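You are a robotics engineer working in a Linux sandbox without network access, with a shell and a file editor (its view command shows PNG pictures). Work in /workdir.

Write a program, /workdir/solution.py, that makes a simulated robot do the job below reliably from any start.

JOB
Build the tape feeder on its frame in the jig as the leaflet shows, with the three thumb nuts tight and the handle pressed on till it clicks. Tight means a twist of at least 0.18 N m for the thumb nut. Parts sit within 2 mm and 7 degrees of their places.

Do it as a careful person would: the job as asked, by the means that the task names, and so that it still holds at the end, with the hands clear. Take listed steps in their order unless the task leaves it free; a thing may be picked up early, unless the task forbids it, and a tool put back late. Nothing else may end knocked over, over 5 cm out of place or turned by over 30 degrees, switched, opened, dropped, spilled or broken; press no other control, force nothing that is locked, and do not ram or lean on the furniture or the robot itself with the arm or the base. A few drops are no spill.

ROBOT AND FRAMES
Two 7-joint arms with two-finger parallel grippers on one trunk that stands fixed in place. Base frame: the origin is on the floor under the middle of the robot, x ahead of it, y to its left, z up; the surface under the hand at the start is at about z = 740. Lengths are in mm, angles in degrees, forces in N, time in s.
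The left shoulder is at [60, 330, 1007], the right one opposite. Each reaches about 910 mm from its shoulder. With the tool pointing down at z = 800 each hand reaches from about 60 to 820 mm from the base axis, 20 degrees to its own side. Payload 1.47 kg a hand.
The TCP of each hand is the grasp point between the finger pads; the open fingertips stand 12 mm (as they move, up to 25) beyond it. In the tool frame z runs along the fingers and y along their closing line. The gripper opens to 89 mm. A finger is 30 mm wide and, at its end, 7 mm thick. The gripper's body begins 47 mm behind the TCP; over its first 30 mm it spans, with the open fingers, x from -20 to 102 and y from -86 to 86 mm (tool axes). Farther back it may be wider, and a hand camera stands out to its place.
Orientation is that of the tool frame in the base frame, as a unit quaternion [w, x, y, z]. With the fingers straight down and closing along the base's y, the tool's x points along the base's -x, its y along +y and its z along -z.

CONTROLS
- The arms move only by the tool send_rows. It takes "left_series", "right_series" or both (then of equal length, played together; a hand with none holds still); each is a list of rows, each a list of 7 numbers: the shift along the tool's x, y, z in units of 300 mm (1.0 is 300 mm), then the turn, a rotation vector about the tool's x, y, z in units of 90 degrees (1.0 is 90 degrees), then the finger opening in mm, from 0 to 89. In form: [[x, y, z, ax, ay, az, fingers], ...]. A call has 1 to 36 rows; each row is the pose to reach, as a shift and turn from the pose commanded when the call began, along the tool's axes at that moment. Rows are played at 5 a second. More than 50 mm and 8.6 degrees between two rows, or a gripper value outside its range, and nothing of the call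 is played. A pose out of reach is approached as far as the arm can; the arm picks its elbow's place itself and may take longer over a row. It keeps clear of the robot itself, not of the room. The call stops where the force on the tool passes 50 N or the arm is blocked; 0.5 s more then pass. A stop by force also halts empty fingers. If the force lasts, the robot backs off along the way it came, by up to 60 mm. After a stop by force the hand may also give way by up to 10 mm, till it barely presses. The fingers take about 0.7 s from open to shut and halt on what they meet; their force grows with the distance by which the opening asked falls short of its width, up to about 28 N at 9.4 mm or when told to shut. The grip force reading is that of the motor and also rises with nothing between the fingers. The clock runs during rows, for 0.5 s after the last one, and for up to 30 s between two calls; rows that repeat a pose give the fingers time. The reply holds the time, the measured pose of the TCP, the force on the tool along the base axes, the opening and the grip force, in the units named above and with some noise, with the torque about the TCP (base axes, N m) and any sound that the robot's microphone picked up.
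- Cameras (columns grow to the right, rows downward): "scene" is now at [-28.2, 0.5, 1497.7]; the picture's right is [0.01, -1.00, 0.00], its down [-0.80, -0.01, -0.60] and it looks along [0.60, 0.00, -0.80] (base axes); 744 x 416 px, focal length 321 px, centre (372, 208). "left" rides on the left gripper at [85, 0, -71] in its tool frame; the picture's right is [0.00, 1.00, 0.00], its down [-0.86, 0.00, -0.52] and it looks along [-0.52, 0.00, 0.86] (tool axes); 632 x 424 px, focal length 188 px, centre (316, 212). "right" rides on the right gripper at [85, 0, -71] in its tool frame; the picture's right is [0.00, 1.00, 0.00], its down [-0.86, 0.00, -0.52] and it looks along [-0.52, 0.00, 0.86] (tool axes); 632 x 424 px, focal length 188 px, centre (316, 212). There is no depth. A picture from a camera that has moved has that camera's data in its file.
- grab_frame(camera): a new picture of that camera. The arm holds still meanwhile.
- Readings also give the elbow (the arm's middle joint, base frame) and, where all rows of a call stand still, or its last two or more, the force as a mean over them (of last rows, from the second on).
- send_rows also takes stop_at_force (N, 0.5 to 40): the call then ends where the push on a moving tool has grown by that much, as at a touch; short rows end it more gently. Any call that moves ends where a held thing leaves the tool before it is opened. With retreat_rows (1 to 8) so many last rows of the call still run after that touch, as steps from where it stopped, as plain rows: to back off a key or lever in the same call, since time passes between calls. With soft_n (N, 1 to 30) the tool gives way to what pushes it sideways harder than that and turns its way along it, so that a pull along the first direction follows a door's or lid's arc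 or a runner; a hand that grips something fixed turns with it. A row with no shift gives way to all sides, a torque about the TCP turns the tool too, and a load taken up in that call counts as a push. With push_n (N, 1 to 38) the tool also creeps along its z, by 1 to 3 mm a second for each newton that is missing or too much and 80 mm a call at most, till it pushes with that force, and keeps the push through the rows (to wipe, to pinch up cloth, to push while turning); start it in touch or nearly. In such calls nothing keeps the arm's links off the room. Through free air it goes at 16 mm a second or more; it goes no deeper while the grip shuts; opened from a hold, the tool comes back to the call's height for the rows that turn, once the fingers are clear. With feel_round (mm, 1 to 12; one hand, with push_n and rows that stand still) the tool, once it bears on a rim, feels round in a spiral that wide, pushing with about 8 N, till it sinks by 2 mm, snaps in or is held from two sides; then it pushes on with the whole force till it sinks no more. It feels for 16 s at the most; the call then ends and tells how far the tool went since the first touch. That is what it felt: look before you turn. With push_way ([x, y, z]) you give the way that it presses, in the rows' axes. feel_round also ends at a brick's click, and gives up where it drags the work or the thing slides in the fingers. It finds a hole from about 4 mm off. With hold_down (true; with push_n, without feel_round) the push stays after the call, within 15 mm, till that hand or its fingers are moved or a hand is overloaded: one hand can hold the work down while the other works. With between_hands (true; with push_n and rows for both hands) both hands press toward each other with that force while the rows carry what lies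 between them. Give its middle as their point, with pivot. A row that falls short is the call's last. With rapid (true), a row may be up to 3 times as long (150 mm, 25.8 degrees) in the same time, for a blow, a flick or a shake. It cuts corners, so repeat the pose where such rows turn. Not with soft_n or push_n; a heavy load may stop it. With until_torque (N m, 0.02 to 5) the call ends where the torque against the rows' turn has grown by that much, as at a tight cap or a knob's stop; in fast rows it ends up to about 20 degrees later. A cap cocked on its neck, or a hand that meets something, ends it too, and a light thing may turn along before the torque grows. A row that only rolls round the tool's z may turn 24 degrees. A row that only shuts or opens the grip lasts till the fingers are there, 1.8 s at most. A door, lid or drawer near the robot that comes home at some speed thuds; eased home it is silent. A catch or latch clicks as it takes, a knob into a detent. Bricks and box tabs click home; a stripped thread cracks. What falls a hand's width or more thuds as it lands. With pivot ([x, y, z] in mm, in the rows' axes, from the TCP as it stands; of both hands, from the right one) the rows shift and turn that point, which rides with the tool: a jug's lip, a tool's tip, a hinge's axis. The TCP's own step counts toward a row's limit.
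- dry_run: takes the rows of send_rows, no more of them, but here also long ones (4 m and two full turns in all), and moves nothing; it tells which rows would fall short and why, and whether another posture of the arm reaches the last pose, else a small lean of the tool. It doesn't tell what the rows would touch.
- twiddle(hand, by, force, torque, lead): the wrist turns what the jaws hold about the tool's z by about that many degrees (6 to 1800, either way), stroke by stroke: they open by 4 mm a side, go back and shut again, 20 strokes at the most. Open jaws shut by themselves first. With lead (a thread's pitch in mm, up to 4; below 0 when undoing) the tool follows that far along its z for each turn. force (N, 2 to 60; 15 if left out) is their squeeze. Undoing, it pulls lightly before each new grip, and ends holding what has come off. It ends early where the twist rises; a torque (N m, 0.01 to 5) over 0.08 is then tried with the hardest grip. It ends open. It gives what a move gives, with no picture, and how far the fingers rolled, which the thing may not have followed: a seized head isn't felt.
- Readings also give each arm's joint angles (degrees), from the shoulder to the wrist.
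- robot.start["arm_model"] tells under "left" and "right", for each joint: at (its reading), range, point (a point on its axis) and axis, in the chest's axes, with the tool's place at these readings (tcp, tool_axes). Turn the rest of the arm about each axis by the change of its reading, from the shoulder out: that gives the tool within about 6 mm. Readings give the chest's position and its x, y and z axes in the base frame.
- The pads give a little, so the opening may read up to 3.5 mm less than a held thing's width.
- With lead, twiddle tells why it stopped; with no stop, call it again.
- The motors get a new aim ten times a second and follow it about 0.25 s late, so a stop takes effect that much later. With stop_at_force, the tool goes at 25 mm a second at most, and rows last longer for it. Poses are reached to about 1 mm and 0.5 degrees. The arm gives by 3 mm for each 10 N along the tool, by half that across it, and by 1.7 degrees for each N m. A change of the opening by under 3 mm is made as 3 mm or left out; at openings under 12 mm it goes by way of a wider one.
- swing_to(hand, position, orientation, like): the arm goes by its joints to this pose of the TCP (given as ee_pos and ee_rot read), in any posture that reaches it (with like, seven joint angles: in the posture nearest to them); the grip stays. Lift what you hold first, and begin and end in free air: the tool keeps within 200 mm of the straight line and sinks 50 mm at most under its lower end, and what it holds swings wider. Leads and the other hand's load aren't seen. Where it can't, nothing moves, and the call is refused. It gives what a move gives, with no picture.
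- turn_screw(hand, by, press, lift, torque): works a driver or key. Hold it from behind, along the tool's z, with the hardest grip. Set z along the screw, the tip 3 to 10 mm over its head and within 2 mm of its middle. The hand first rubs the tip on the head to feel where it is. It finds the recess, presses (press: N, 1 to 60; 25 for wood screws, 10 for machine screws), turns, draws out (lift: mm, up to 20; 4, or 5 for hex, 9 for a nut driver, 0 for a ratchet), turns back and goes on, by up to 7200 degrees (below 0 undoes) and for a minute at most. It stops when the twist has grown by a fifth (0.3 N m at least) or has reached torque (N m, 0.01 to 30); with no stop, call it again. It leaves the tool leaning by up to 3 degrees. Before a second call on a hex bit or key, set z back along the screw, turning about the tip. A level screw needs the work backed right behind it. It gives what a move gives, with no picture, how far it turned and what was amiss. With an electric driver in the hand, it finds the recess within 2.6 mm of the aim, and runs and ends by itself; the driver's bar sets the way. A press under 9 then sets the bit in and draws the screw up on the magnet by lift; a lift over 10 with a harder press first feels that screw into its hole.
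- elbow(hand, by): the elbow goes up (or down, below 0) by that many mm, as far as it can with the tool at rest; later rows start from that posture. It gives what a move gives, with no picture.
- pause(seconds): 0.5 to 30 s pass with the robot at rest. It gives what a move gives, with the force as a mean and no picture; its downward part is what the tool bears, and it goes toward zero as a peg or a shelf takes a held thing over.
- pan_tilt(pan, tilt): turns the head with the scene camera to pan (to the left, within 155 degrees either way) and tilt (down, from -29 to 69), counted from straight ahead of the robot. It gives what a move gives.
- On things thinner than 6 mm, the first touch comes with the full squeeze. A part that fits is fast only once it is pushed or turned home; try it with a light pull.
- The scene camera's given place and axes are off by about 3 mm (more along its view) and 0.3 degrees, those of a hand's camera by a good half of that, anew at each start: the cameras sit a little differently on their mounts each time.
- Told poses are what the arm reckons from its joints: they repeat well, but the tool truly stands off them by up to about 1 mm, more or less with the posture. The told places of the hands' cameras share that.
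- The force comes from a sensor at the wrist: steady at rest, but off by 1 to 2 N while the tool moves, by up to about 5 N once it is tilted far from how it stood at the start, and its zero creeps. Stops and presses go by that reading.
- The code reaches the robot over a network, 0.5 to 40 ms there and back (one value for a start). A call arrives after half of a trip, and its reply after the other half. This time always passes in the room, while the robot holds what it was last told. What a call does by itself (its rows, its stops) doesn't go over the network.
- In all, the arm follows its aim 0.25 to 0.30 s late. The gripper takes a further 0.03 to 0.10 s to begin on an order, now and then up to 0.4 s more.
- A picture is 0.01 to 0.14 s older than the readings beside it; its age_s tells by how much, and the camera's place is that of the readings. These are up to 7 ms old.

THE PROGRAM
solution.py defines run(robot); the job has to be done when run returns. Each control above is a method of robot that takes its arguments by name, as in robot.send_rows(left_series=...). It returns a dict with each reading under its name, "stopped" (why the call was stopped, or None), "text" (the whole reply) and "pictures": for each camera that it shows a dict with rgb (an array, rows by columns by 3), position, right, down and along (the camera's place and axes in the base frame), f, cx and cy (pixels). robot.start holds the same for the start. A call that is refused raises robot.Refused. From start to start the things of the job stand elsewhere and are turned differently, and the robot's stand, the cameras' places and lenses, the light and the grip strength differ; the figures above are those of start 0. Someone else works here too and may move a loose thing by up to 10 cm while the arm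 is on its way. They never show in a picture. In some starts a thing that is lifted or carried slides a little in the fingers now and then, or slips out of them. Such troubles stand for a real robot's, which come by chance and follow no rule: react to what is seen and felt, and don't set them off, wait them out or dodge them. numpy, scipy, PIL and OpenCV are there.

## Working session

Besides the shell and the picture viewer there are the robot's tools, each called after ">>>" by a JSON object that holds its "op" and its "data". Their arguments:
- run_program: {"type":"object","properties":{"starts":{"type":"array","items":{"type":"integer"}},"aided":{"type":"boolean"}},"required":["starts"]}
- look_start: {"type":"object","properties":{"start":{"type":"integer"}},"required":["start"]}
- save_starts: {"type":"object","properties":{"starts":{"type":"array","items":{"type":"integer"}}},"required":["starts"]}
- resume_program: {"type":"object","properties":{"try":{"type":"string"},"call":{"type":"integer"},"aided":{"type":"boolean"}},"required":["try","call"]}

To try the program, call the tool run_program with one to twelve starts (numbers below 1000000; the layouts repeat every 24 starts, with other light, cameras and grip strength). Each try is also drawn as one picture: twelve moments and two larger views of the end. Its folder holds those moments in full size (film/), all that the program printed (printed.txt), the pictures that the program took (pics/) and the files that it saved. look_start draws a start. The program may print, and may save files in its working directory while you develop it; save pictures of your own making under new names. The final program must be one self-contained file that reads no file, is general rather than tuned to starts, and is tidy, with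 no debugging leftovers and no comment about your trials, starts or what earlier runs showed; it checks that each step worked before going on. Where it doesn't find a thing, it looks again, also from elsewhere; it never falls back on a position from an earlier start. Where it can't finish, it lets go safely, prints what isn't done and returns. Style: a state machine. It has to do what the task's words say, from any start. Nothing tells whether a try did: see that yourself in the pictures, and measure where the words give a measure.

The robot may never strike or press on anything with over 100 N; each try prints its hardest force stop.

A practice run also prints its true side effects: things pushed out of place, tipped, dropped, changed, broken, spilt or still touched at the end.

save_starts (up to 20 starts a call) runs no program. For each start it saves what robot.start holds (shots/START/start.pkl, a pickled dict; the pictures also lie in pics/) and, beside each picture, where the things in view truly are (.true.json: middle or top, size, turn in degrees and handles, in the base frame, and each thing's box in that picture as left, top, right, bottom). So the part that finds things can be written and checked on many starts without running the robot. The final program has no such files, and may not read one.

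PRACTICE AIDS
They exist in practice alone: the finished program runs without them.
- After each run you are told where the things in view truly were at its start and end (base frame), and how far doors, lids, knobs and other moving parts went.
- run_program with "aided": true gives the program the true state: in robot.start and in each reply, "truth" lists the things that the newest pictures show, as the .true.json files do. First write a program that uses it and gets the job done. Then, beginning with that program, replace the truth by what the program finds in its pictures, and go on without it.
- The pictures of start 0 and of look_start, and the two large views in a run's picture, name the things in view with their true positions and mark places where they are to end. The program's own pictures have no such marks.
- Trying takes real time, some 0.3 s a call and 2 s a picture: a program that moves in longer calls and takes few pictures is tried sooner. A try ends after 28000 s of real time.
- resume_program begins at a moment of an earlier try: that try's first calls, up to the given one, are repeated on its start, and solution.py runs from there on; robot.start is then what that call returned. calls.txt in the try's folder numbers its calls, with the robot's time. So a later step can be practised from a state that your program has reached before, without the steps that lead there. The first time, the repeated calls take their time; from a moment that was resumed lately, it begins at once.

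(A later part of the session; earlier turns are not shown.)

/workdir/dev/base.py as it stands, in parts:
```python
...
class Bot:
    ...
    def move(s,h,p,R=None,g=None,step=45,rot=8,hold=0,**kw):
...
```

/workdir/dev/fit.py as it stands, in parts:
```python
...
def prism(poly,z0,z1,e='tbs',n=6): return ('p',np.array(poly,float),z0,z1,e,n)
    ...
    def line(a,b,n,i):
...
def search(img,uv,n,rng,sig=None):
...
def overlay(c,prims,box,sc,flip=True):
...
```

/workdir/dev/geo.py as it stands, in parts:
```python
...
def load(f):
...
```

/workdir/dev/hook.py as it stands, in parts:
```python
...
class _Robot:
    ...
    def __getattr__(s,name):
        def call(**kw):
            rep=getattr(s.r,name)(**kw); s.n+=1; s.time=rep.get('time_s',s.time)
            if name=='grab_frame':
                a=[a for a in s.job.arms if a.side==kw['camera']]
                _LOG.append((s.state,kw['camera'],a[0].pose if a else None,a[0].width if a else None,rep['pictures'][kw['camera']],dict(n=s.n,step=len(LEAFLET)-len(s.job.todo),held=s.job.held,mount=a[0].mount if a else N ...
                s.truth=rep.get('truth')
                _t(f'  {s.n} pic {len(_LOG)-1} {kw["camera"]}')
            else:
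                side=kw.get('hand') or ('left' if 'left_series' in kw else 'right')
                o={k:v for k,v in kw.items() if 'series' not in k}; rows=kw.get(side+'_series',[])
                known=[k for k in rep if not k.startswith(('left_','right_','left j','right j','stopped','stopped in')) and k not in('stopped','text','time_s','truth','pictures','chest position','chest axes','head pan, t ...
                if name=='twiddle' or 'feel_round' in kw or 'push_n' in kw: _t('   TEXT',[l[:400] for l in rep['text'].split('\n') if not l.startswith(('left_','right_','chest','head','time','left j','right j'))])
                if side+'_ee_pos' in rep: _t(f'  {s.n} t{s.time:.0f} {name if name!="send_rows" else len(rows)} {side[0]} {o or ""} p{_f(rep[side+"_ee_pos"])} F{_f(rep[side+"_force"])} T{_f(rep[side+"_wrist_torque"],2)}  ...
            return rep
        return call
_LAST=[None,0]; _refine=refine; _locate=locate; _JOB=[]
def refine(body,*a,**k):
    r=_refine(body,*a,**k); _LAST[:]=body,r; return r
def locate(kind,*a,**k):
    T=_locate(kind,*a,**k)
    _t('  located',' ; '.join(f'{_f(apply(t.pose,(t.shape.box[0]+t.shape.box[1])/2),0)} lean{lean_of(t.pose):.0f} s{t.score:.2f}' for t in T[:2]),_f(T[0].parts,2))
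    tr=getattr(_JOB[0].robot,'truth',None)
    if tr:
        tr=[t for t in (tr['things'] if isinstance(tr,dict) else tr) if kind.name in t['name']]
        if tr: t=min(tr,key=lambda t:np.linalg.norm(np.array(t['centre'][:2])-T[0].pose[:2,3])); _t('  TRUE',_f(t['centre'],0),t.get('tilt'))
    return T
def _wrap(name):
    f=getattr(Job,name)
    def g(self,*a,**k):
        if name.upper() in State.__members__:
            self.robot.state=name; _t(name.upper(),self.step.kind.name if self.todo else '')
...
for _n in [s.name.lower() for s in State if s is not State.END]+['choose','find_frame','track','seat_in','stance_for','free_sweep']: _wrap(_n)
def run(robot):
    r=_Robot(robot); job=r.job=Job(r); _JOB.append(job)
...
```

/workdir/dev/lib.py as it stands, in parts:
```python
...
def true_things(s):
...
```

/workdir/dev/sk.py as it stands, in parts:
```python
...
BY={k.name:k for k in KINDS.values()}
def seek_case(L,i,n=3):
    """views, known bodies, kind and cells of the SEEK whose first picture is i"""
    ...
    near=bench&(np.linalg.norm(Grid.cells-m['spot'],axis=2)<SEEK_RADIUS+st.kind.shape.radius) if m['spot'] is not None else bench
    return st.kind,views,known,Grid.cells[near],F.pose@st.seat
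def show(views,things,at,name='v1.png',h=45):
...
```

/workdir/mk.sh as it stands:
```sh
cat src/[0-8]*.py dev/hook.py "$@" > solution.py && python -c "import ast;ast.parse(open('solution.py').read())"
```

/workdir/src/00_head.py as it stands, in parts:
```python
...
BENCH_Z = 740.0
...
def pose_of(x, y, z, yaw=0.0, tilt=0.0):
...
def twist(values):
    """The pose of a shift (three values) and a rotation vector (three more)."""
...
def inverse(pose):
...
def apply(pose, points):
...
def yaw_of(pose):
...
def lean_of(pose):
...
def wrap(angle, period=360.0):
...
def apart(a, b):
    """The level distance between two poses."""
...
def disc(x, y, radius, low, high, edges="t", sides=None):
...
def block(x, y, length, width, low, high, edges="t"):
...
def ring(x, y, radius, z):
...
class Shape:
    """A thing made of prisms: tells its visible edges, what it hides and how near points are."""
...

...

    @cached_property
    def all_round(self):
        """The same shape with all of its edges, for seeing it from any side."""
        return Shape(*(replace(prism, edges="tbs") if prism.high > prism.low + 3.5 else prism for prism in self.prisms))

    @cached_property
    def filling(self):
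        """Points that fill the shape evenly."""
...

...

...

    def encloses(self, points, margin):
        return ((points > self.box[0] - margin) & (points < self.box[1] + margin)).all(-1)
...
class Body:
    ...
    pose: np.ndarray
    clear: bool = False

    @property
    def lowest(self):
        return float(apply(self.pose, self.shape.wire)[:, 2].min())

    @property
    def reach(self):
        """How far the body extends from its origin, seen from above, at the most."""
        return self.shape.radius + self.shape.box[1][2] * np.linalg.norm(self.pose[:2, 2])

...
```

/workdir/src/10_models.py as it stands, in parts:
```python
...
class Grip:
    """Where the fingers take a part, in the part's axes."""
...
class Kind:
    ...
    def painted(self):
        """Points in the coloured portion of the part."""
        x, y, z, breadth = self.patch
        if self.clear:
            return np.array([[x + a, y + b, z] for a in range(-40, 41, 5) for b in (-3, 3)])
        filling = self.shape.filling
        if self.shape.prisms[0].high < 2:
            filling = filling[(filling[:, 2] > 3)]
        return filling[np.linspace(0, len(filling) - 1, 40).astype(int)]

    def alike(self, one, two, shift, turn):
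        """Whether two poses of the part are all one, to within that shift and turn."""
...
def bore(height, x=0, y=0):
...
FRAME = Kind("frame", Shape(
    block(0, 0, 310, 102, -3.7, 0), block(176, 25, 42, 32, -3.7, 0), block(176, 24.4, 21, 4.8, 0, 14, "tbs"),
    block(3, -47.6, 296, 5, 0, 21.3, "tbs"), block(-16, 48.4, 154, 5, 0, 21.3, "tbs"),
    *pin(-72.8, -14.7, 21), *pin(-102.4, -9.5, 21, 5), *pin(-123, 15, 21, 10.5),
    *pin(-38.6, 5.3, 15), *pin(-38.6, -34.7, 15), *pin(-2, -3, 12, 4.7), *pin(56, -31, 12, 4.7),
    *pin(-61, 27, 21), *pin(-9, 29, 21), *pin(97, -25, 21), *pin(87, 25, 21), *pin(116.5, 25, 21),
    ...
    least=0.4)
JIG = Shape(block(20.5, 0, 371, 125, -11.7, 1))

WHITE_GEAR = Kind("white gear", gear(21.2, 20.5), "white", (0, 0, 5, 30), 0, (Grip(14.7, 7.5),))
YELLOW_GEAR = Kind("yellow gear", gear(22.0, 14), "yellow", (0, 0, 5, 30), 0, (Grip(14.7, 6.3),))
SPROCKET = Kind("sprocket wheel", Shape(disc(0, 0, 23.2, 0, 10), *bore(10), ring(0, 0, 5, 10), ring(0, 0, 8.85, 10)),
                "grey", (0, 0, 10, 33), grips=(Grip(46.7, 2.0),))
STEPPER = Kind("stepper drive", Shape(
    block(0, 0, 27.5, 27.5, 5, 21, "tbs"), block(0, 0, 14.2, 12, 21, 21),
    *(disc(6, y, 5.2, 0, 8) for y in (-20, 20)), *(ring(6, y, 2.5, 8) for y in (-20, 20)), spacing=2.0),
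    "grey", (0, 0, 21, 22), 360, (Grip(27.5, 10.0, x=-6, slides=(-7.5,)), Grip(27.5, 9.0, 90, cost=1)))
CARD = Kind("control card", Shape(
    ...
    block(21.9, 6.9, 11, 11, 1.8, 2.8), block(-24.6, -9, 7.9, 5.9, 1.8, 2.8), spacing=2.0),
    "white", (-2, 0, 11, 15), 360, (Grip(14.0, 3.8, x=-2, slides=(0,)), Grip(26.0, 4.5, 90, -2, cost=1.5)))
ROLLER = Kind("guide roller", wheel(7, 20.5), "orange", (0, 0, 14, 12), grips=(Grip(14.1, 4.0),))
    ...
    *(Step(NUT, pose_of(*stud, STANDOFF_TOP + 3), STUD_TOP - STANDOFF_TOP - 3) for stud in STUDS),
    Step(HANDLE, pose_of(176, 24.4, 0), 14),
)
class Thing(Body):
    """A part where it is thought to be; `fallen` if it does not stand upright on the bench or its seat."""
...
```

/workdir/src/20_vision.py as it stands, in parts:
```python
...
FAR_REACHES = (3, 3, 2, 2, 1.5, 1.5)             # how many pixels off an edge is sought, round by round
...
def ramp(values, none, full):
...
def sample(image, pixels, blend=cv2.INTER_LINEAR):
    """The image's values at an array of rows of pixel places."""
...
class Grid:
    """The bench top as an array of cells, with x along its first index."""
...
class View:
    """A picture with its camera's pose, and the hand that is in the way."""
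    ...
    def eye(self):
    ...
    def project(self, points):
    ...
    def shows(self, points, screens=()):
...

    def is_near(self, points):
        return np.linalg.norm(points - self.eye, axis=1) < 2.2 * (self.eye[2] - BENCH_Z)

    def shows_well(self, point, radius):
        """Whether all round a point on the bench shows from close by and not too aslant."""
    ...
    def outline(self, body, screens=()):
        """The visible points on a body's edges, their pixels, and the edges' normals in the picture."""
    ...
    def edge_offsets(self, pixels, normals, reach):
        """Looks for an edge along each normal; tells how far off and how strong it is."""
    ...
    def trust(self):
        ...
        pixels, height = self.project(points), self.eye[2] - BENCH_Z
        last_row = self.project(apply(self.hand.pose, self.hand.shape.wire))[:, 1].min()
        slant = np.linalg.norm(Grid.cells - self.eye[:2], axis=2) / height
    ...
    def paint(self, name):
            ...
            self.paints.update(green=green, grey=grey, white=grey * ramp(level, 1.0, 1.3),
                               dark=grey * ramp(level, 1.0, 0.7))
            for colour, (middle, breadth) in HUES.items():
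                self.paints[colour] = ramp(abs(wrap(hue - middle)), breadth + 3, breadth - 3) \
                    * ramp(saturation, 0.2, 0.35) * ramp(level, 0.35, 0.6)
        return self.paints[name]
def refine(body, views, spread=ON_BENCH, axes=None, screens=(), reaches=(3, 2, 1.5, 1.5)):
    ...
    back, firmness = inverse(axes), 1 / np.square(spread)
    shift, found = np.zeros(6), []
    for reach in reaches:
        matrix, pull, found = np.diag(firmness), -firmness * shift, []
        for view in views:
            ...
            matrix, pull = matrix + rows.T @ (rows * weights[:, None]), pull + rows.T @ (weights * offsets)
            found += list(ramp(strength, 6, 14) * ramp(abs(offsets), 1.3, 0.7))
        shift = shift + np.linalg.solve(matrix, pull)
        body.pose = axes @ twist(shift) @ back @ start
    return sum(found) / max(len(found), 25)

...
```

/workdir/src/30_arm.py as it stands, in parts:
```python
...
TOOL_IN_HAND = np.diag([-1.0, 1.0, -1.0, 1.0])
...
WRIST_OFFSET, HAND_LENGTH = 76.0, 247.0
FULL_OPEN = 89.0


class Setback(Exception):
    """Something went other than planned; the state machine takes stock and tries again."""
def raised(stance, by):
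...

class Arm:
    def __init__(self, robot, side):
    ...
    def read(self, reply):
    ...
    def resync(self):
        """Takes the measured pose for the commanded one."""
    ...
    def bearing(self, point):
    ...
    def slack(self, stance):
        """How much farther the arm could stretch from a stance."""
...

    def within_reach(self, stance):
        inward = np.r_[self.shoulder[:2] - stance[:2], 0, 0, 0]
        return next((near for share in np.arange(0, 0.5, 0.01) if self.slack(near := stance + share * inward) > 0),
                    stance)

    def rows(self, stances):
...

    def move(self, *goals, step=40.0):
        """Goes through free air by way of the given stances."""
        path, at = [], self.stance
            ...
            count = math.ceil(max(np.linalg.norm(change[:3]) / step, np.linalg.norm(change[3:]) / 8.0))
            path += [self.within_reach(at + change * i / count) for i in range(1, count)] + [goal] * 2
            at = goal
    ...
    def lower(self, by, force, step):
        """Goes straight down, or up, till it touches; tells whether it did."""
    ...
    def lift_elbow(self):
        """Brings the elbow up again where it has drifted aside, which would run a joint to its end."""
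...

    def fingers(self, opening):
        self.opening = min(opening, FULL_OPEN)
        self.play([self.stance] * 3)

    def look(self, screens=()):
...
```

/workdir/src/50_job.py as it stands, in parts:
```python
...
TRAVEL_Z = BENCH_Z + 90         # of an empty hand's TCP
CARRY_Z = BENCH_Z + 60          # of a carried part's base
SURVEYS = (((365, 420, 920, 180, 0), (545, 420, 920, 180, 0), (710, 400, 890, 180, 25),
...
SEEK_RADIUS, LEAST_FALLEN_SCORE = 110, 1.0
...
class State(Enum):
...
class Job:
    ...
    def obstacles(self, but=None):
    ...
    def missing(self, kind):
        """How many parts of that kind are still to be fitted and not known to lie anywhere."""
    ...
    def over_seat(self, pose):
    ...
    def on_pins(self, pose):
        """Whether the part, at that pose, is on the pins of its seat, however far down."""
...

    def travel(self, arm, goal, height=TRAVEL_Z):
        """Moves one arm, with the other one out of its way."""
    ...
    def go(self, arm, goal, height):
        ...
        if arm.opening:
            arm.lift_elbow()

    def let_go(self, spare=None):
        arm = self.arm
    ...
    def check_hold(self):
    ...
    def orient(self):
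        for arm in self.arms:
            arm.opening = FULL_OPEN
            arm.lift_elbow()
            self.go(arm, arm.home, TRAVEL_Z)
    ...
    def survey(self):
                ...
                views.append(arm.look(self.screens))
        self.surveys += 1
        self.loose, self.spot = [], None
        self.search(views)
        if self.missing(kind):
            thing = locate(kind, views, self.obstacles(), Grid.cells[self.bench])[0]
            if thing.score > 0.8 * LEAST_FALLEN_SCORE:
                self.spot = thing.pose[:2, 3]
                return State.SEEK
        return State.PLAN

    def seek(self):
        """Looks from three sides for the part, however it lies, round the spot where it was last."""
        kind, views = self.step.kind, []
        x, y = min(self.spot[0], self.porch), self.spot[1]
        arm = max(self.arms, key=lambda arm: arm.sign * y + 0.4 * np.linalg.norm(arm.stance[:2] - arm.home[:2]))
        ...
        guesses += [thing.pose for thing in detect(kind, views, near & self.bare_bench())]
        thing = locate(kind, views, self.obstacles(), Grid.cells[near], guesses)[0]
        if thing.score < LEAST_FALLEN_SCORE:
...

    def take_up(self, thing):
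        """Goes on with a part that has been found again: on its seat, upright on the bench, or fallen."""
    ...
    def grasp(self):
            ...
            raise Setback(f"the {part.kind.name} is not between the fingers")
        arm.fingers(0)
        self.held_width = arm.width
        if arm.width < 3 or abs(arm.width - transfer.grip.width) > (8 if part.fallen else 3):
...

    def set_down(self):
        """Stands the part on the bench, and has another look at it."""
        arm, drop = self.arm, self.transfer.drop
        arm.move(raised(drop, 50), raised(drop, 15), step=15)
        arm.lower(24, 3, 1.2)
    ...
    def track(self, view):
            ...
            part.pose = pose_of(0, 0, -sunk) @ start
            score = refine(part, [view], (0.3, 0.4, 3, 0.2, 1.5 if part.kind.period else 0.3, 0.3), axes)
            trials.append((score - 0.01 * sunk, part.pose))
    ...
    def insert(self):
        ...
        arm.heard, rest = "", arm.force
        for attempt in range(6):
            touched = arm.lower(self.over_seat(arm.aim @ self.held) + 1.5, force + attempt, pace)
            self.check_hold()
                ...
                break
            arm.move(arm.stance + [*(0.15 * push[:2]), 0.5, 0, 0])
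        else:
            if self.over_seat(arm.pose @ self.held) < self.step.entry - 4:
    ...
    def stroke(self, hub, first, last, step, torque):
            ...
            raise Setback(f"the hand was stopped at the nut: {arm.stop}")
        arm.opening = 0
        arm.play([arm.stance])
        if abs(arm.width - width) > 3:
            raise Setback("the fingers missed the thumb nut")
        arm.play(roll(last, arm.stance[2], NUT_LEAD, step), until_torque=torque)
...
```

```bash
cd /workdir; cat > dev/t15.py <<'E'
from sk import *
U=pickle.load(open('runs/024_start64/under.pkl','rb')); ims=[]
for name,rgb,pose,f,part in U:
    v=View(dict(right=pose[:3,0],down=pose[:3,1],along=pose[:3,2],position=pose[:3,3],f=f,cx=316,cy=212,rgb=rgb))
    t=Thing(BY[name],part,True); s=refine(t,[v],(2,2,2,1,1,1)); h=60 if name in('latch lever','control card') else 42
    c=v.project(apply(part,t.shape.middle)).astype(int); box=np.r_[c-h,c+h]
    a=cv2.resize(overlay(v,[t],4,box=box),(320,320)); ims.append(a if len(sys.argv)>1 else cv2.resize(rgb[box[1]:box[3],box[0]:box[2]],(320,320),interpolation=cv2.INTER_CUBIC))
while len(ims)%4: ims.append(ims[0]*0)
cv2.imwrite('v1.png',np.vstack([np.hstack(ims[k:k+4]) for k in range(0,len(ims),4)])[...,::-1])
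E
python dev/t15.py; tail -8 runs/024_start64/trace.txt | cut -c1-300
```

```text
  260 t594 33 r  p[845.7 -287.3 786.4] F[0.4 -0.1 -0.2] T[0.01 0.07 -0.01] w38.0/28.0 j7 25.1  
  261 t597 14 r {'stop_at_force': 3} p[845.9 -287.1 774.9] F[0.4 0.1 0.8] T[0.01 0.05 -0.01] w38.0/27.9 j7 25.3 TOUCH 
  262 t598 3 r  p[845.9 -287.1 774.9] F[0.4 0.0 0.2] T[0.00 0.06 -0.01] w44.4/0.0 j7 25.3  
  263 t599 4 r  p[845.7 -287.3 799.1] F[0.5 0.2 -0.2] T[-0.03 0.07 -0.03] w44.4/0.1 j7 25.0  
PLAN 
LEAVE 
  264 t601 21 r  p[838.9 -287.4 830.0] F[0.5 0.0 0.0] T[0.00 0.06 -0.02] w44.4/0.0 j7 24.8  {'right hand out of reach, approached as far as the arm can': 'row 3 (row 3: joint 4 at its end (1 is at the shoulder); short by 28.0 mm and 0.0 degrees)'}
  !! SETBACK the right arm did not get through:  (last fit 0.68 z740.0)
```

View /workdir/v1.png

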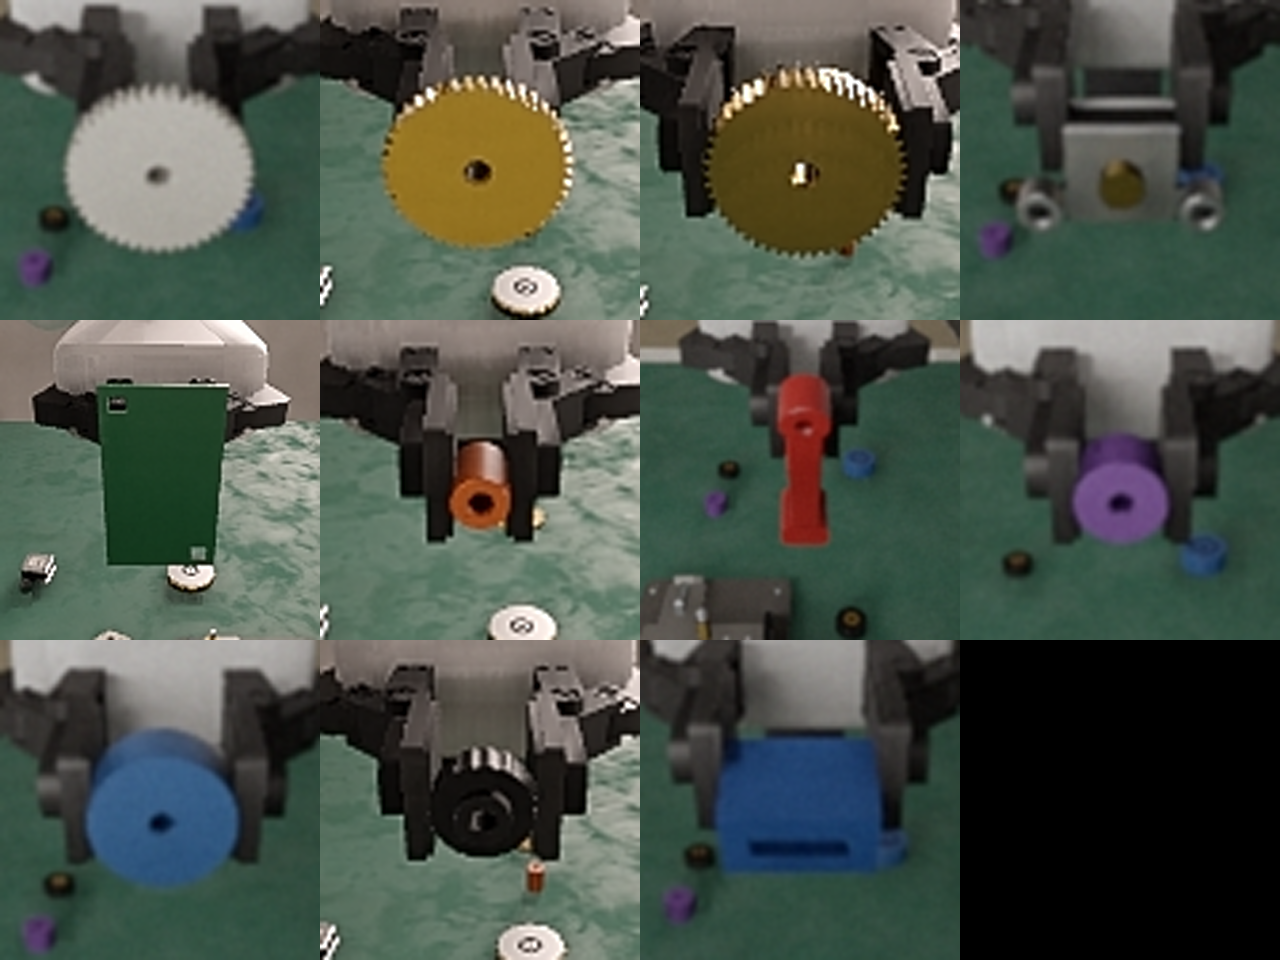

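```bash
cd /workdir; cat > dev/t16.py <<'E'
from sk import *
L=pickle.load(open('runs/024_start64/log.pkl','rb'))
S=[l for l in L if l[0]=='survey']; F=Thing(FRAME,S[0][5]['frame'])
l=[l for l in L if l[0]=='orient' and l[1]=='right'][0]; l2=S[4] if S[4][1]=='right' else S[10]
out=[]
for l in (l,l2):
    v=View(l[4],S[0][5]['mount'] if S[0][1]=='right' else S[6][5]['mount'])
    X,Y=np.meshgrid(np.arange(-180,220,1/3),np.arange(75,-75,-1/3))
    im=sample(v.rgb,v.project(apply(F.pose,np.dstack([X,Y,0*X-3.7]))),cv2.INTER_CUBIC).clip(0,255).astype(np.uint8)
    for x in range(-150,201,50): cv2.line(im,((x+180)*3,0),((x+180)*3,10),(255,255,0),1); cv2.putText(im,str(x),((x+180)*3+2,12),0,.4,(255,255,0))
    for y in range(-60,61,20): cv2.line(im,(0,(75-y)*3),(10,(75-y)*3),(255,255,0),1); cv2.putText(im,str(y),(12,(75-y)*3+4),0,.4,(255,255,0))
    print(apply(inverse(F.pose),v.eye)); out.append(im)
cv2.imwrite('v1.png',np.vstack(out)[...,::-1])
E
python dev/t16.py
```

```text
[101.95  90.66 157.24]
[158.61  53.55 240.14]
```

View /workdir/v1.png

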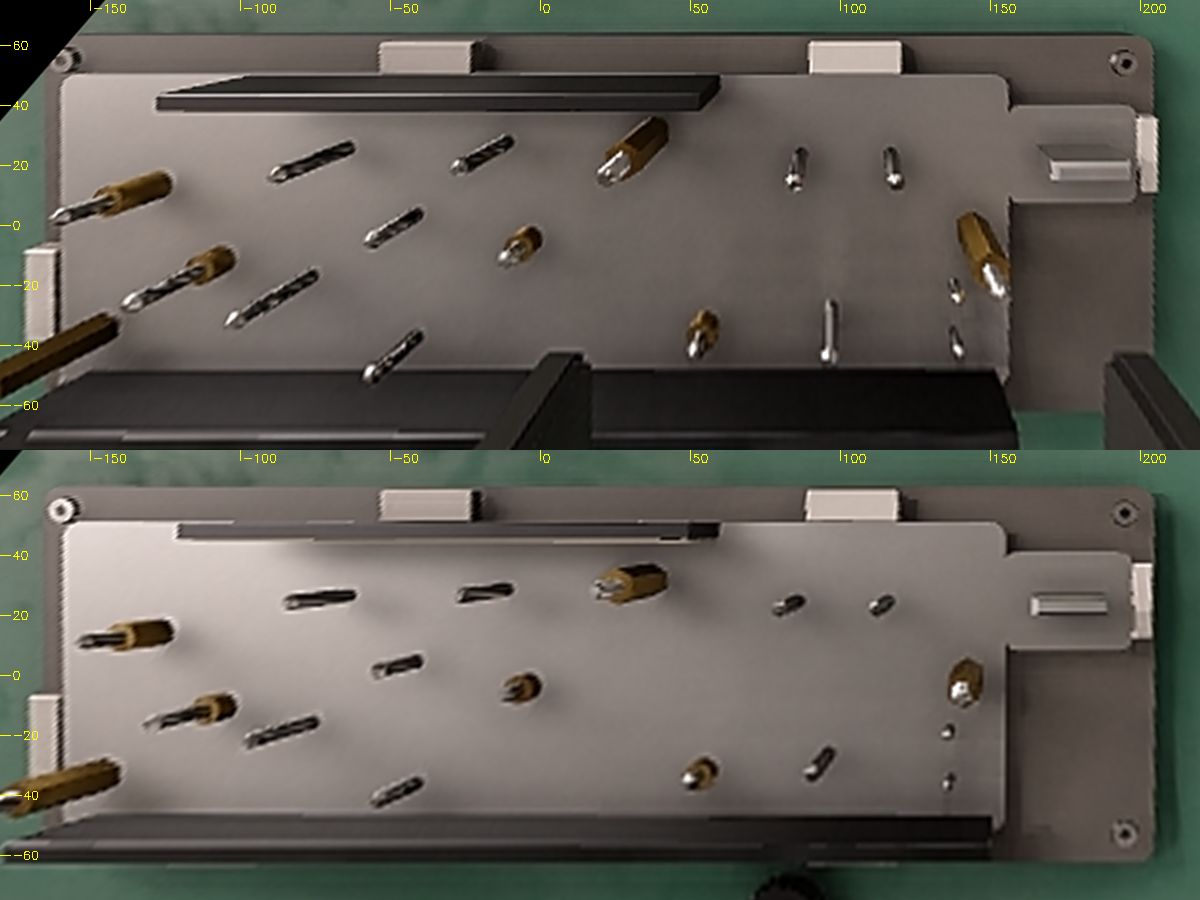

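```bash
cd /workdir; cat > dev/ed.py <<'E'
import os
os.chdir('/workdir')
H,M,V,FA,A,P,J=('src/'+n+'.py' for n in('00_head','10_models','20_vision','25_fallen','30_arm','40_plan','50_job'))
def sub(f,a,b):
    s=open(f).read(); assert s.count(a)==1,(f,s.count(a),a); open(f,'w').write(s.replace(a,b))
def between(f,a,z,b):
    """replace from the start of a up to (not including) z"""
    s=open(f).read(); assert s.count(a)==1,(f,s.count(a),a); i=s.index(a); k=s.index(z,i+1) if z else len(s); open(f,'w').write(s[:i]+b+s[k:])
E
cat > src/25_fallen.py <<'E'


# ---------------------------------------------------------------- finding a part that has fallen

QUARTER_TURNS = Rotation.create_group("O")
HALF_TURNS = Rotation.create_group("D2")[1:]


class Clues:
    """What a view shows of a part's colours, and of edges that no known body accounts for."""

    def __init__(self, view, kind, known, bench):
        self.view, self.kind = view, kind
        unknown = view.bench_mask(bench)
        bare = unknown.copy()
        for body in known:
            for pixel in np.rint(view.outline(body)[1]).astype(int):
                cv2.circle(unknown, pixel.tolist(), 3, 0, -1)
            if body.shape.radius < 60 and view.shows(body.pose[None, :3, 3]).all():
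                cv2.fillConvexPoly(bare, cv2.convexHull(view.project(body.wire).astype(np.int32)), 0)
        edges = view.grain * unknown[..., None]
        paint = np.max([view.paint(name) for name in (kind.paint, *kind.other_paints)], 0)
        self.edges = 0.6 * edges + cv2.GaussianBlur(edges, (0, 0), 3)
        self.paint = cv2.GaussianBlur(paint, (0, 0), 1.5)
        self.hint = cv2.GaussianBlur(np.linalg.norm(edges, axis=2) * bare, (0, 0), 10) * cv2.blur(paint * bare, (9, 9))

    def covers(self, points):
        near = np.linalg.norm(points - self.view.eye, axis=1) < 2.2 * (self.view.eye[2] - BENCH_Z)
        return near & self.view.shows(points, self.view.screens)

    def merits(self, middles, turns):
        """How well the part fits with its middle at each of those places, turned in each of those ways."""
        view, shape = self.view, self.kind.shape.all_round
        sights, aspects = shape.aspects
        aspect = aspects[(turns.inv().apply(view.eye - middles) @ sights.T).argmax(1)]
        axes = turns.as_matrix().transpose(0, 2, 1)
        pixels, ahead, inner = (view.project((points - shape.middle) @ axes + middles[:, None])
                                for points in (aspect[:, :, 0], aspect.sum(2), self.kind.painted))
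        across, down = np.moveaxis(ahead - pixels, 2, 0)
        grain = sample(self.edges, pixels)
        agreement = grain[..., 0] * (down ** 2 - across ** 2) - grain[..., 1] * 2 * across * down
        edges = (np.maximum(agreement, 0) / (across ** 2 + down ** 2 + 0.1)).mean(1)
        return edges + 0.5 * sample(self.paint, inner).mean(1)


class Hunt:
    """A search in several views for a part that may lie in any way, on the bench or on what stands there."""

    def __init__(self, kind, views, known, bench):
        self.kind, self.shape, self.known = kind, kind.shape.all_round, known
        self.clues = [Clues(view, kind, known, bench) for view in views]
        self.random = np.random.default_rng(0)

    def covered(self, points):
        return np.array([clue.covers(points) for clue in self.clues])

    def rate(self, middles, turns, covered):
        merits = np.zeros(len(middles))
        for clue, covers in zip(self.clues, covered):
            if covers.any():
                merits[covers] += clue.merits(middles[covers], turns[covers])
        return merits / (covered.sum(0) + 0.5)

    def scatter(self, cells, count=16000):
        """Draws middles and turns at random: mostly where the clues point, and often lying flat."""
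        random = self.random
        places = np.dstack([random.choice(cells, (400, 200)), BENCH_Z + 62 * random.random((400, 200)) ** 1.5])
        hints = np.array([sample(clue.hint, clue.view.project(places)).ravel() for clue in self.clues])
        places = places.reshape(-1, 3)
        covered = self.covered(places)
        odds = np.exp(3 * (covered * np.log(hints + 1e-3)).sum(0) / np.maximum(covered.sum(0), 1))
        odds = odds * covered.sum(0).clip(0, 3) + 1e-15
        middles = random.choice(places, count, p=odds / odds.sum())
        leans = random.normal(0, 1, (count, 3)) * random.choice((0.05, 0.15 if self.kind.clear else 0.8), (count, 1))
        turns = Rotation.from_euler("z", random.uniform(0, 360, (count, 1)), degrees=True) * Rotation.from_rotvec(leans)
        if not self.kind.clear:
            turns = turns * QUARTER_TURNS[random.integers(24, size=count)]
        return middles + turns.apply(self.shape.middle - self.kind.painted.mean(0)), turns

    def climb(self, middles, turns, stages):
        """Improves the best poses by random steps; each stage tells how many, how often and how far."""
        covered = self.covered(middles)
        merits = self.rate(middles, turns, covered)
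        for count, rounds, stride in stages:
            best = np.argsort(-merits)[:count]
            middles, turns, merits, covered = middles[best], turns[best], merits[best], covered[:, best]
            for _ in range(rounds):
                shifts, swings = self.random.normal(0, stride, (2, len(best), 3)) * self.random.random((2, len(best), 1))
                moved, turned = middles + shifts, Rotation.from_rotvec(1.5 * swings / self.shape.radius) * turns
                trial = self.rate(moved, turned, covered)
                better = trial > merits
                middles[better], merits[better] = moved[better], trial[better]
                turns = Rotation.from_quat(np.where(better[:, None], turned.as_quat(), turns.as_quat()))
        poses = []
        for index in np.argsort(-merits):
            pose = twist([*middles[index], *turns[index].as_rotvec(degrees=True)]) @ pose_of(*-self.shape.middle)
            if len(poses) < 8 and not any(self.kind.alike(pose, other, 5, 20) for other in poses):
                poses.append(pose)
        return poses

    def turned(self, poses, turns):
        """Those poses, each turned about the part's middle in each of those ways."""
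        middle = pose_of(*self.shape.middle)
        return np.array([pose @ middle @ twist([0, 0, 0, *turn]) @ inverse(middle)
                         for pose in poses for turn in turns.as_rotvec(degrees=True)])

    def split(self, poses):
        return poses[:, :3] @ np.r_[self.shape.middle, 1], Rotation.from_matrix(poses[:, :3, :3])

    def judge(self, pose):
        """Fits the part to the views from that pose; its score tells of edges, colour and footing."""
        thing = Thing(self.kind, pose, fallen=True)
        covered = self.covered(apply(pose, [self.shape.middle]))
        views = [clue.view for clue, covers in zip(self.clues, covered) if covers[0]]
        screens = [body for body in self.known if not body.clear]
        refine(thing, views, (5, 5, 5, 12, 12, 12), screens=screens, reaches=FAR_REACHES)
        hits = np.concatenate([[], *(view.hits(thing, screens) for view in views)])
        evidence = (hits - 0.4).sum() / (self.shape.usual_count * (len(views) + 0.5))
        merit = self.rate(*self.split(thing.pose[None]), covered)[0]
        footing = min(thing.lowest - BENCH_Z, *(thing.gap(body) for body in self.known))
        thing.score = 2 * evidence + merit + 0.02 * thing.pose[2, 2] - 0.1 * max(0, abs(footing) - 2)
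        thing.parts = evidence, merit, footing, hits.mean() if len(hits) else 0
        return thing

    def run(self, cells, guesses=()):
        """The things that the part may be, over those cells, the likeliest first."""
        poses = self.climb(*self.scatter(cells), ((2000, 8, 4.0), (500, 20, 2.0), (150, 30, 1.0)))
        poses += self.climb(*self.split(self.turned(poses, QUARTER_TURNS)), ((200, 25, 2.0), (60, 30, 1.0)))
        things = sorted(map(self.judge, (*guesses, *poses)), key=lambda thing: -thing.score)
        things += map(self.judge, self.turned([thing.pose for thing in things[:2]], HALF_TURNS))
        return sorted(things, key=lambda thing: -thing.score)
E
PYTHONPATH=dev python - <<'E'
from ed import *
between(H,'    @cached_property\n    def all_round','    @cached_property\n    def filling','''    @cached_property
    def all_round(self):
        """The same shape with all of its edges, for seeing it from any side."""
        return Shape(*(replace(prism, edges="tbs" if prism.high > prism.low + 3 else "tb")
                       if prism.high > prism.low + 1.5 else prism for prism in self.prisms))

''')
sub(H,'''    def encloses(''','''    @cached_property
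    def usual_count(self):
        """How many points on its edges show, on the average."""
        return np.mean([len(self.edges(self.middle + 200 * sight)[0]) for sight in self.aspects[0][:40]])

    def encloses(''')
sub(H,'''    @property
    def lowest(self):
        return float(apply(self.pose, self.shape.wire)[:, 2].min())
''','''    @property
    def wire(self):
        return apply(self.pose, self.shape.wire)

    @property
    def lowest(self):
        return float(self.wire[:, 2].min())
''')
sub(M,'JIG = Shape(block(20.5, 0, 371, 125, -11.7, 1))','''JIG = Shape(
    block(20.5, 0, 371, 125, -11.7, -3.7, "tb"), block(-160, -20, 10, 30, -3.7, 1.5), block(200.5, 24.5, 7, 25, -3.7, 1.5),
    *(block(x, y, 30, 10, -3.7, 1.5) for x, y in ((-34, 56.5), (104.5, 56.5), (-88, -56.5), (102, -56.5))),
    *(disc(x, y, 4.2, -3.7, -1) for x in (-155, 195) for y in (-53.5, 53.5)), spacing=4.0)''')
sub(M,"    clear: bool = False\n","    clear: bool = False\n    other_paints: tuple = ()    # the colours that show when it has fallen over\n")
between(M,'        """Points in the coloured portion','    def alike','''        """Points in the coloured portion of the part."""
        x, y, z, _ = self.patch
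        if self.clear:
            return np.array([[x + a, y + b, z] for a in range(-40, 41, 5) for b in (-3, 3)])
        return self.shape.filling[:40]

''')
sub(M,'grips=(Grip(46.7, 2.0),))','grips=(Grip(46.7, 2.0),), other_paints=("yellow",))')
sub(M,'''    *(disc(6, y, 5.2, 0, 8) for y in (-20, 20)), *(ring(6, y, 2.5, 8) for y in (-20, 20)), spacing=2.0),
    "grey", (0, 0, 21, 22), 360, (Grip(27.5, 10.0, x=-6, slides=(-7.5,)), Grip(27.5, 9.0, 90, cost=1)))''','''    *(disc(6, y, 5.2, 0, 8) for y in (-20, 20)), *bore(8, 6, -20), *bore(8, 6, 20), disc(0, 0, 5.8, 0, 5, ""),
    spacing=2.0), "grey", (0, 0, 21, 22), 360, (Grip(27.5, 10.0, x=-6, slides=(-7.5,)), Grip(27.5, 9.0, 90, cost=1)),
    other_paints=("yellow",))''')
sub(M,'Grip(26.0, 4.5, 90, -2, cost=1.5)))','Grip(26.0, 4.5, 90, -2, cost=1.5)),\n    other_paints=("grey", "deep green"))')
sub(M,'block(176, 24.4, 21, 4.8','block(176, 24.7, 21, 4.8'); sub(M,'pose_of(176, 24.4, 0)','pose_of(176, 24.7, 0)')
between(V,'    def is_near','    def shows_well','''    def bench_mask(self, bench):
        """For each pixel, 1 if it looks at the bench, past the hand and the screens."""
        rows, columns = self.rgb.shape[:2]
        pixels = np.stack(np.meshgrid(np.arange(2, columns, 4), np.arange(2, rows, 4)), 2)
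        rays = np.dstack([pixels - self.centre, np.full(pixels.shape[:2], self.focal)]) @ self.pose[:3, :3].T
        points = self.eye + rays * (BENCH_Z - self.eye[2]) / np.minimum(rays[..., 2:], -1)
        mask = sample(bench.astype(np.float32), ((points[..., :2] - Grid.cells[0, 0]) / Grid.PITCH)[..., ::-1])
        mask *= self.shows(points.reshape(-1, 3), self.screens).reshape(mask.shape)
        return cv2.resize(cv2.erode(mask, np.ones((3, 3))), (columns, rows))

''')
sub(V,'''    @cached_property
    def grain(self):''','''    def hits(self, body, screens=()):
        """For each visible point on a body's edges, how surely the picture has an edge there."""
        _, pixels, normals = self.outline(body, screens)
        if len(pixels) < 8:
            return np.zeros(0)
        offsets, strength = self.edge_offsets(pixels, normals, 1.5)
        return ramp(strength, 6, 14) * ramp(abs(offsets), 1.3, 0.7)

    @cached_property
    def grain(self):''')
sub(V,"self.project(apply(self.hand.pose, self.hand.shape.wire))","self.project(self.hand.wire)")
sub(V,"    shift, found = np.zeros(6), []\n","    shift = np.zeros(6)\n")
sub(V,"matrix, pull, found = np.diag(firmness), -firmness * shift, []","matrix, pull = np.diag(firmness), -firmness * shift")
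sub(V,"            found += list(ramp(strength, 6, 14) * ramp(abs(offsets), 1.3, 0.7))\n","")
sub(V,"    return sum(found) / max(len(found), 25)","    hits = np.concatenate([[], *(view.hits(body, screens) for view in views)])\n    return hits.sum() / max(len(hits), 25)")
sub(V,'''                               dark=grey * ramp(level, 1.0, 0.7))
''','''                               dark=grey * ramp(level, 1.0, 0.7))
            usual = np.median(saturation[green > 0.5]) if (green > 0.5).any() else 0.45
            self.paints["deep green"] = green * ramp(saturation - usual, 0.1, 0.22)
''')
# arm
sub(A,'''    def move(self, *goals, step=40.0):
        """Goes through free air by way of the given stances."""''','''    def move(self, *goals, step=40.0, mend=lambda stance: stance):
        """Goes through free air by way of the given stances; `mend` may alter those between them."""''')
sub(A,"path += [self.within_reach(at + change * i / count) for i in range(1, count)] + [goal] * 2","path += [self.within_reach(mend(at + change * i / count)) for i in range(1, count)] + [goal] * 2")
sub(A,'''    def fingers(self, opening):
        self.opening = min(opening, FULL_OPEN)
        self.play([self.stance] * 3)
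''','''    def unlock_elbow(self):
        """Swings the arm back from a stretch at which its elbow has gone past straight."""
        if self.joints[3] < STRAIGHT_ELBOW + 4:
            tool = pose_of(*self.within_reach(raised(self.stance, 55), 25)) @ TOOL_IN_HAND
            x, y, z, w = Rotation.from_matrix(tool[:3, :3]).as_quat().tolist()
            like = [*self.joints[:3], STRAIGHT_ELBOW + 30, *self.joints[4:]]
            self.read(self.robot.swing_to(hand=self.side, position=tool[:3, 3].tolist(), orientation=[w, x, y, z],
                                          like=like))
            self.resync()

    def feel_round(self, radius, force):
        """Slides what is held round in a spiral, pressing down, till it sinks."""
        down = -(self.aim @ TOOL_IN_HAND)[2, :3]
        self.play([self.stance] * 3, push_n=force, push_way=down.tolist(), feel_round=radius)
        self.resync()

    def fingers(self, opening):
        self.opening = min(opening, FULL_OPEN)
        self.play([self.stance] * 3)

    def grip(self, width, tolerance=3.0):
        """Shuts the fingers; tells whether they hold something of that width."""
        self.opening = 0
        for _ in range(3):
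            before = self.width
            self.play([self.stance])
            if self.width < width + 1.5 or abs(self.width - before) < 0.3:
                break
        return self.width > 3 and abs(self.width - width) < tolerance
''')
sub(A,'''    def within_reach(self, stance):
        inward = np.r_[self.shoulder[:2] - stance[:2], 0, 0, 0]
        return next((near for share in np.arange(0, 0.5, 0.01) if self.slack(near := stance + share * inward) > 0),
                    stance)
''','''    def within_reach(self, stance, slack=0):
        inward = np.r_[self.shoulder[:2] - stance[:2], 0, 0, 0]
        nearer = (stance + share * inward for share in np.arange(0, 0.5, 0.01))
        return next((near for near in nearer if self.slack(near) > slack), stance)
''')
sub(A,"FULL_OPEN = 89.0\n","STRAIGHT_ELBOW = 23.0           # the fourth joint's angle when the arm is straight\nFULL_OPEN = 89.0\n")
# job
sub(J,"CARRY_Z = BENCH_Z + 60          # of a carried part's base","CARRY_HEIGHTS = (60, 38)        # of a carried part over the bench: near the jig, and away from it")
between(J,'    def travel(','    def let_go','''    def make_room(self, arm):
        for other in self.arms:
            if other is not arm and np.linalg.norm(other.stance - other.home) > 20:
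                self.go(other, other.home)

    def travel(self, arm, goal):
        self.make_room(arm)
        self.go(arm, goal)

    def route(self, arm, start, end):
        """The corners of a way across; near the leaflet it leads only straight toward it or away from it."""
        far = np.linalg.norm(end - start) > 30
        porches = [np.r_[self.porch, stance[1:]] for stance in (start, end) if far and stance[0] > self.porch]
        return [arm.within_reach(stance) for stance in (start, *porches, end)]

    def go(self, arm, goal):
        """Takes an empty hand up, across and down."""
        start, end = (raised(stance, max(0, TRAVEL_Z - stance[2])) for stance in (arm.stance, goal))
        arm.move(*distinct(arm.stance, *self.route(arm, start, end), goal))
        arm.lift_elbow()

    def approach(self, start, end):
        """The stance from which to go to `end`, so that little of the way leads over the jig."""
        def risk(one, two):
            points = apply(inverse(self.frame.pose), np.linspace(one, two, 30)[:, :3]) * [1, 1, 0]
            return np.linalg.norm((two - one)[:2]) * (1 + 4 * JIG.encloses(points, 20).mean())

        corners = [end + [length * math.cos(way), length * math.sin(way), 0, 0, 0]
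                   for way in np.radians(range(0, 360, 30)) for length in (0, 60, 90, 120, 150)]
        return min((corner for corner in corners if corner[0] < self.porch and self.arm.slack(corner) > 0),
                   key=lambda corner: risk(start, corner) + risk(corner, end), default=end)

    def bring(self, stance):
        """Carries the part to over that stance: low over the bench, and higher near the jig."""
        arm, jig = self.arm, Body(JIG, self.frame.pose)

        def lifted(stance):
            part = Body(self.part.shape, pose_of(*stance) @ self.held)
            sunk = stance - [0, 0, part.lowest - BENCH_Z, 0, 0]
            gap = jig.gap(Body(self.part.shape, pose_of(*sunk) @ self.held), 70)
            return raised(sunk, np.interp(gap, (25, 70), CARRY_HEIGHTS))

        end = lifted(np.r_[stance[:4], self.transfer.pick[4]])
        start = np.maximum(lifted(arm.stance), arm.stance)
        corners = [*self.route(arm, start, self.approach(start, end)), end]
        way = distinct(arm.stance, start, *map(lifted, corners[1:]))
        arm.move(*way, step=30, mend=lambda stance: lifted(stance) if any(stance[:2] != start[:2]) else stance)

''')
sub(A,'''class Arm:''','''def distinct(*stances):
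    """The stances after the first, but for those that repeat the one before."""
    return [stance for before, stance in itertools.pairwise(stances) if abs(stance - before).max() > 0.01]


class Arm:''')
sub(J,"            arm.lift_elbow()\n            self.go(arm, arm.home, TRAVEL_Z)","            arm.lift_elbow()\n            self.go(arm, arm.home)")
between(J,"        self.surveys += 1\n","    def seek",'''        self.surveys += 1
        before, self.loose = [thing.pose for thing in self.loose if thing is not self.part], []
        self.search(views)
        astray = [thing for thing in self.loose if thing.kind is kind and self.part
                  and all(apart(thing.pose, pose) > 15 for pose in before)]
        if self.missing(kind) and not astray:
            thing = Hunt(kind, views, self.obstacles(), self.bench).run(Grid.cells[self.bench])[0]
            astray = [thing] if thing.score > 0.7 * LEAST_FALLEN_SCORE else []
        if astray:
            self.part, self.spot = astray[0], astray[0].pose[:2, 3]
            return State.SEEK
        return State.PLAN

''')
between(J,"        thing = locate(kind, views, self.obstacles(), Grid.cells[near], guesses)[0]","    def take_up",'''        thing = Hunt(kind, views, self.obstacles(), self.bench).run(Grid.cells[near], guesses)[0]
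        return self.take_up(thing) if thing.score > LEAST_FALLEN_SCORE else State.SURVEY

''')
between(J,"        arm.fingers(0)\n        self.held_width = arm.width","    def set_down",'''        if not arm.grip(transfer.grip.width, 8 if part.fallen else 3):
            raise Setback(f"the fingers missed the {part.kind.name}")
        part.pose = transfer.start @ pose_of(0, 0, 0, wrap(yaw_of(arm.pose) - transfer.pick[3]))
        part.score = refine(part, [arm.look()], (2, 2, 0.01, 0.01, 0.01, part.kind.play))
        self.loose.remove(part)
        self.held = self.gripped = inverse(arm.pose) @ part.pose
        self.held_width = arm.width
        return State.INSERT if self.on_pins(part.pose) else State.CARRY

    def carry(self):
        self.spot = None
        if self.arm.lower(-12, 12, 4):
            self.check_hold()
            raise Setback(f"the {self.part.kind.name} is caught")
        self.bring(self.transfer.drop)
        self.check_hold()
        return State.ALIGN if self.on_pins(self.transfer.goal) else State.SET_DOWN

''')
sub(M,'''    @cached_property
    def painted''','''    @property
    def play(self):
        """How far its turn between flat pads is in doubt: only a long part shows it better than they set it."""
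        return 1.0 if self.shape.radius > 100 else 0.05

    @cached_property
    def painted''')
sub(J,"1.5 if part.kind.period else 0.3, 0.3), axes)","1.5 if part.kind.period else 0.3, part.kind.play), axes)")
sub(J,"arm.move(raised(drop, 50), raised(drop, 15), step=15)","arm.move(raised(drop, 45), raised(drop, 15), step=15)")
sub(J,'''            arm.move(arm.stance + [*(0.15 * push[:2]), 0.5, 0, 0])
''','''            if attempt == 1:
                arm.feel_round(3, 8)
            else:
                arm.move(arm.stance + [*(0.15 * push[:2]), 0.5, 0, 0])
''')
sub(J,"        for attempt in range(6):\n            touched = arm.lower(self.over_seat(arm.aim @ self.held) + 1.5, force + attempt, pace)","        for attempt in range(5):\n            touched = arm.lower(max(0, self.over_seat(arm.aim @ self.held)) + 1.5, force + attempt, pace)")
sub(J,'''        arm.opening = 0
        arm.play([arm.stance])
        if abs(arm.width - width) > 3:
''','''        if not arm.grip(width):
''')
between(J,"        for arm in self.arms:\n            arm.lift_elbow()\n        if self.part is None","def run(robot)",'''        arm = max(self.arms, key=lambda arm: np.linalg.norm(arm.stance - arm.home))
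        arm.unlock_elbow()
        arm.lift_elbow()
        if self.part is None:
            return State.PLAN
        if self.held is not None and arm.width > self.held_width - 3:
            if self.attempts % 2:
                self.transfer = replace(self.transfer, drop=self.transfer.pick, goal=self.transfer.start)
            return State.CARRY
        self.held = None
        if self.spot is None:
            self.spot = arm.pose[:2, 3]
        if arm.opening == 0:
            arm.fingers(arm.width + 6)
        self.go(arm, raised(arm.stance, max(0, TRAVEL_Z - arm.stance[2])))
        return State.SEEK

    def leave(self):
        """Lays down what is still held, and takes both hands clear."""
        if self.held is not None:
            with suppress(Setback):
                self.bring(self.transfer.pick)
            self.arm.lower(80, 4, 2.2)
            self.let_go()
        for arm in self.arms:
            if arm.opening == 0:
                arm.fingers(arm.width + 6)
            arm.unlock_elbow()
            self.go(arm, arm.home)
        return State.END


''')
K='dev/hook.py'
sub(K,"_locate=locate; ","_locate=Hunt.run; ")
sub(K,"def locate(kind,*a,**k):\n    T=_locate(kind,*a,**k)","def locate(self,*a,**k):\n    T=_locate(self,*a,**k); kind=self.kind")
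sub(K,"def _wrap(name):","Hunt.run=locate\ndef _wrap(name):")
sub(K,"""j7 {rep[side+"_joint angles"][6]}'""","""j7 {rep[side+"_joint angles"][6]}'""")
sub(K,"{k:rep[k] for k in known} or '')","name!='elbow' and {k:rep[k] for k in known} or '')")
sub(K,"if name=='twiddle' or 'feel_round' in kw or 'push_n' in kw:","if name=='twiddle':")
sub('dev/sk.py',"Grid.cells[near],F.pose@st.seat","Grid.cells[near],F.pose@st.seat,bench")
E
cat > dev/drop.py <<'E'


def PREPARE(job):
    rng=np.random.default_rng(int(abs(job.arms[0].pose[0,3]*1000+job.robot.start['pictures']['scene']['f']*977))%100000); done=set(); play=Arm.play
    chosen=set(rng.choice(np.arange(1,16),DROPS,replace=False).tolist())
    def p(arm,stances,**o):
        n=len(job.todo)
        if job.robot.state=='carry' and n in chosen and n not in done and len(stances)>5 and not o and arm is job.arm:
            done.add(n)
            near=[i for i,s in enumerate(stances) if i>1 and FRAME.shape.encloses(apply(inverse(job.frame.pose),[*s[:2],760]),8)]
            k=rng.choice(near[:-1]) if len(near)>2 and rng.random()<0.5 else rng.integers(2,len(stances)-1)
            if rng.random()<WILD and not job.part.clear and stances[k][0]<720 and not (near and k>=near[0]):
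                play(arm,stances[:k+1]); job.robot.state='x'; s0=arm.stance.copy(); s=raised(s0,25); s[3]=arm.bearing(s)+180+(90 if s[3]>arm.bearing(s)+180 else -90)
                s1=s.copy(); s1[4]=rng.choice([45,60,75]); arm.move(s,s1); arm.fingers(arm.width+8); arm.move(raised(s,10)); arm.fingers(0); job.robot.state='carry'
            else:
                st=list(stances[:k+1])+[stances[min(k+1,len(stances)-1)]]; rows=arm.rows(st)
                for r in rows[arm.side+'_series'][-3:]: r[6]=min(89.,arm.width+7)
                arm.read(job.robot.send_rows(**rows)); arm.resync(); arm.fingers(0)
            raise Setback('TEST DROP')
        return play(arm,stances,**o)
    Arm.play=p
E
cat > dev/t17.py <<'E'
from sk import *
L=pickle.load(open('runs/024_start64/log.pkl','rb'))
S=[i for i,l in enumerate(L) if l[0]=='survey']; _,T=true_things(64); F=Thing(FRAME,L[S[0]][5]['frame'])
_,views,known,cells,seat,bench=seek_case(L,S[0],12)
for t in [T[i] for i in (0,2,3,4,9,10,12,14)]:
    t0=time.time(); R=Hunt(t.kind,views,known+[o for o in T if o is not t],bench).run(Grid.cells[bench])
    print(t.kind.name,f'{time.time()-t0:.0f}s',[(round(apart(r.pose,t.pose)),round(lean_of(r.pose)),round(float(r.score),2)) for r in R[:1]+[r for r in R if lean_of(r.pose)>30][:1]+[r for r in R if apart(r.pose,t.pose)>40][:1]],np.round(R[0].parts,2))
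E
python dev/t17.py
```

```text
white gear 7s [(1, 0, 1.86), (1, 179, 0.13)] [ 0.45  0.94 -0.82  0.83]
sprocket wheel 4s [(0, 2, 1.8), (0, 178, 1.42)] [ 0.47  0.84 -1.76  0.87]
stepper drive 5s [(2, 6, 1.43), (1, 176, 0.92)] [ 0.33  0.75 -1.59  0.82]
control card 4s [(306, 92, 0.81), (306, 92, 0.81), (306, 92, 0.81)] [ 0.1   0.62 -0.15  0.54]
latch lever 3s [(1, 0, 1.64), (1, 177, 1.5)] [ 0.37  0.88 -0.78  0.91]
side cover 9s [(1, 0, 1.08), (9, 180, -0.86)] [ 0.17  0.73 -1.51  0.56]
thumb nut 5s [(1, 1, 1.48), (1, 179, 1.13)] [ 0.38  0.7  -0.64  0.87]
handle 3s [(0, 0, 1.69), (0, 179, 1.55)] [ 0.4   0.86 -1.4   0.98]
```

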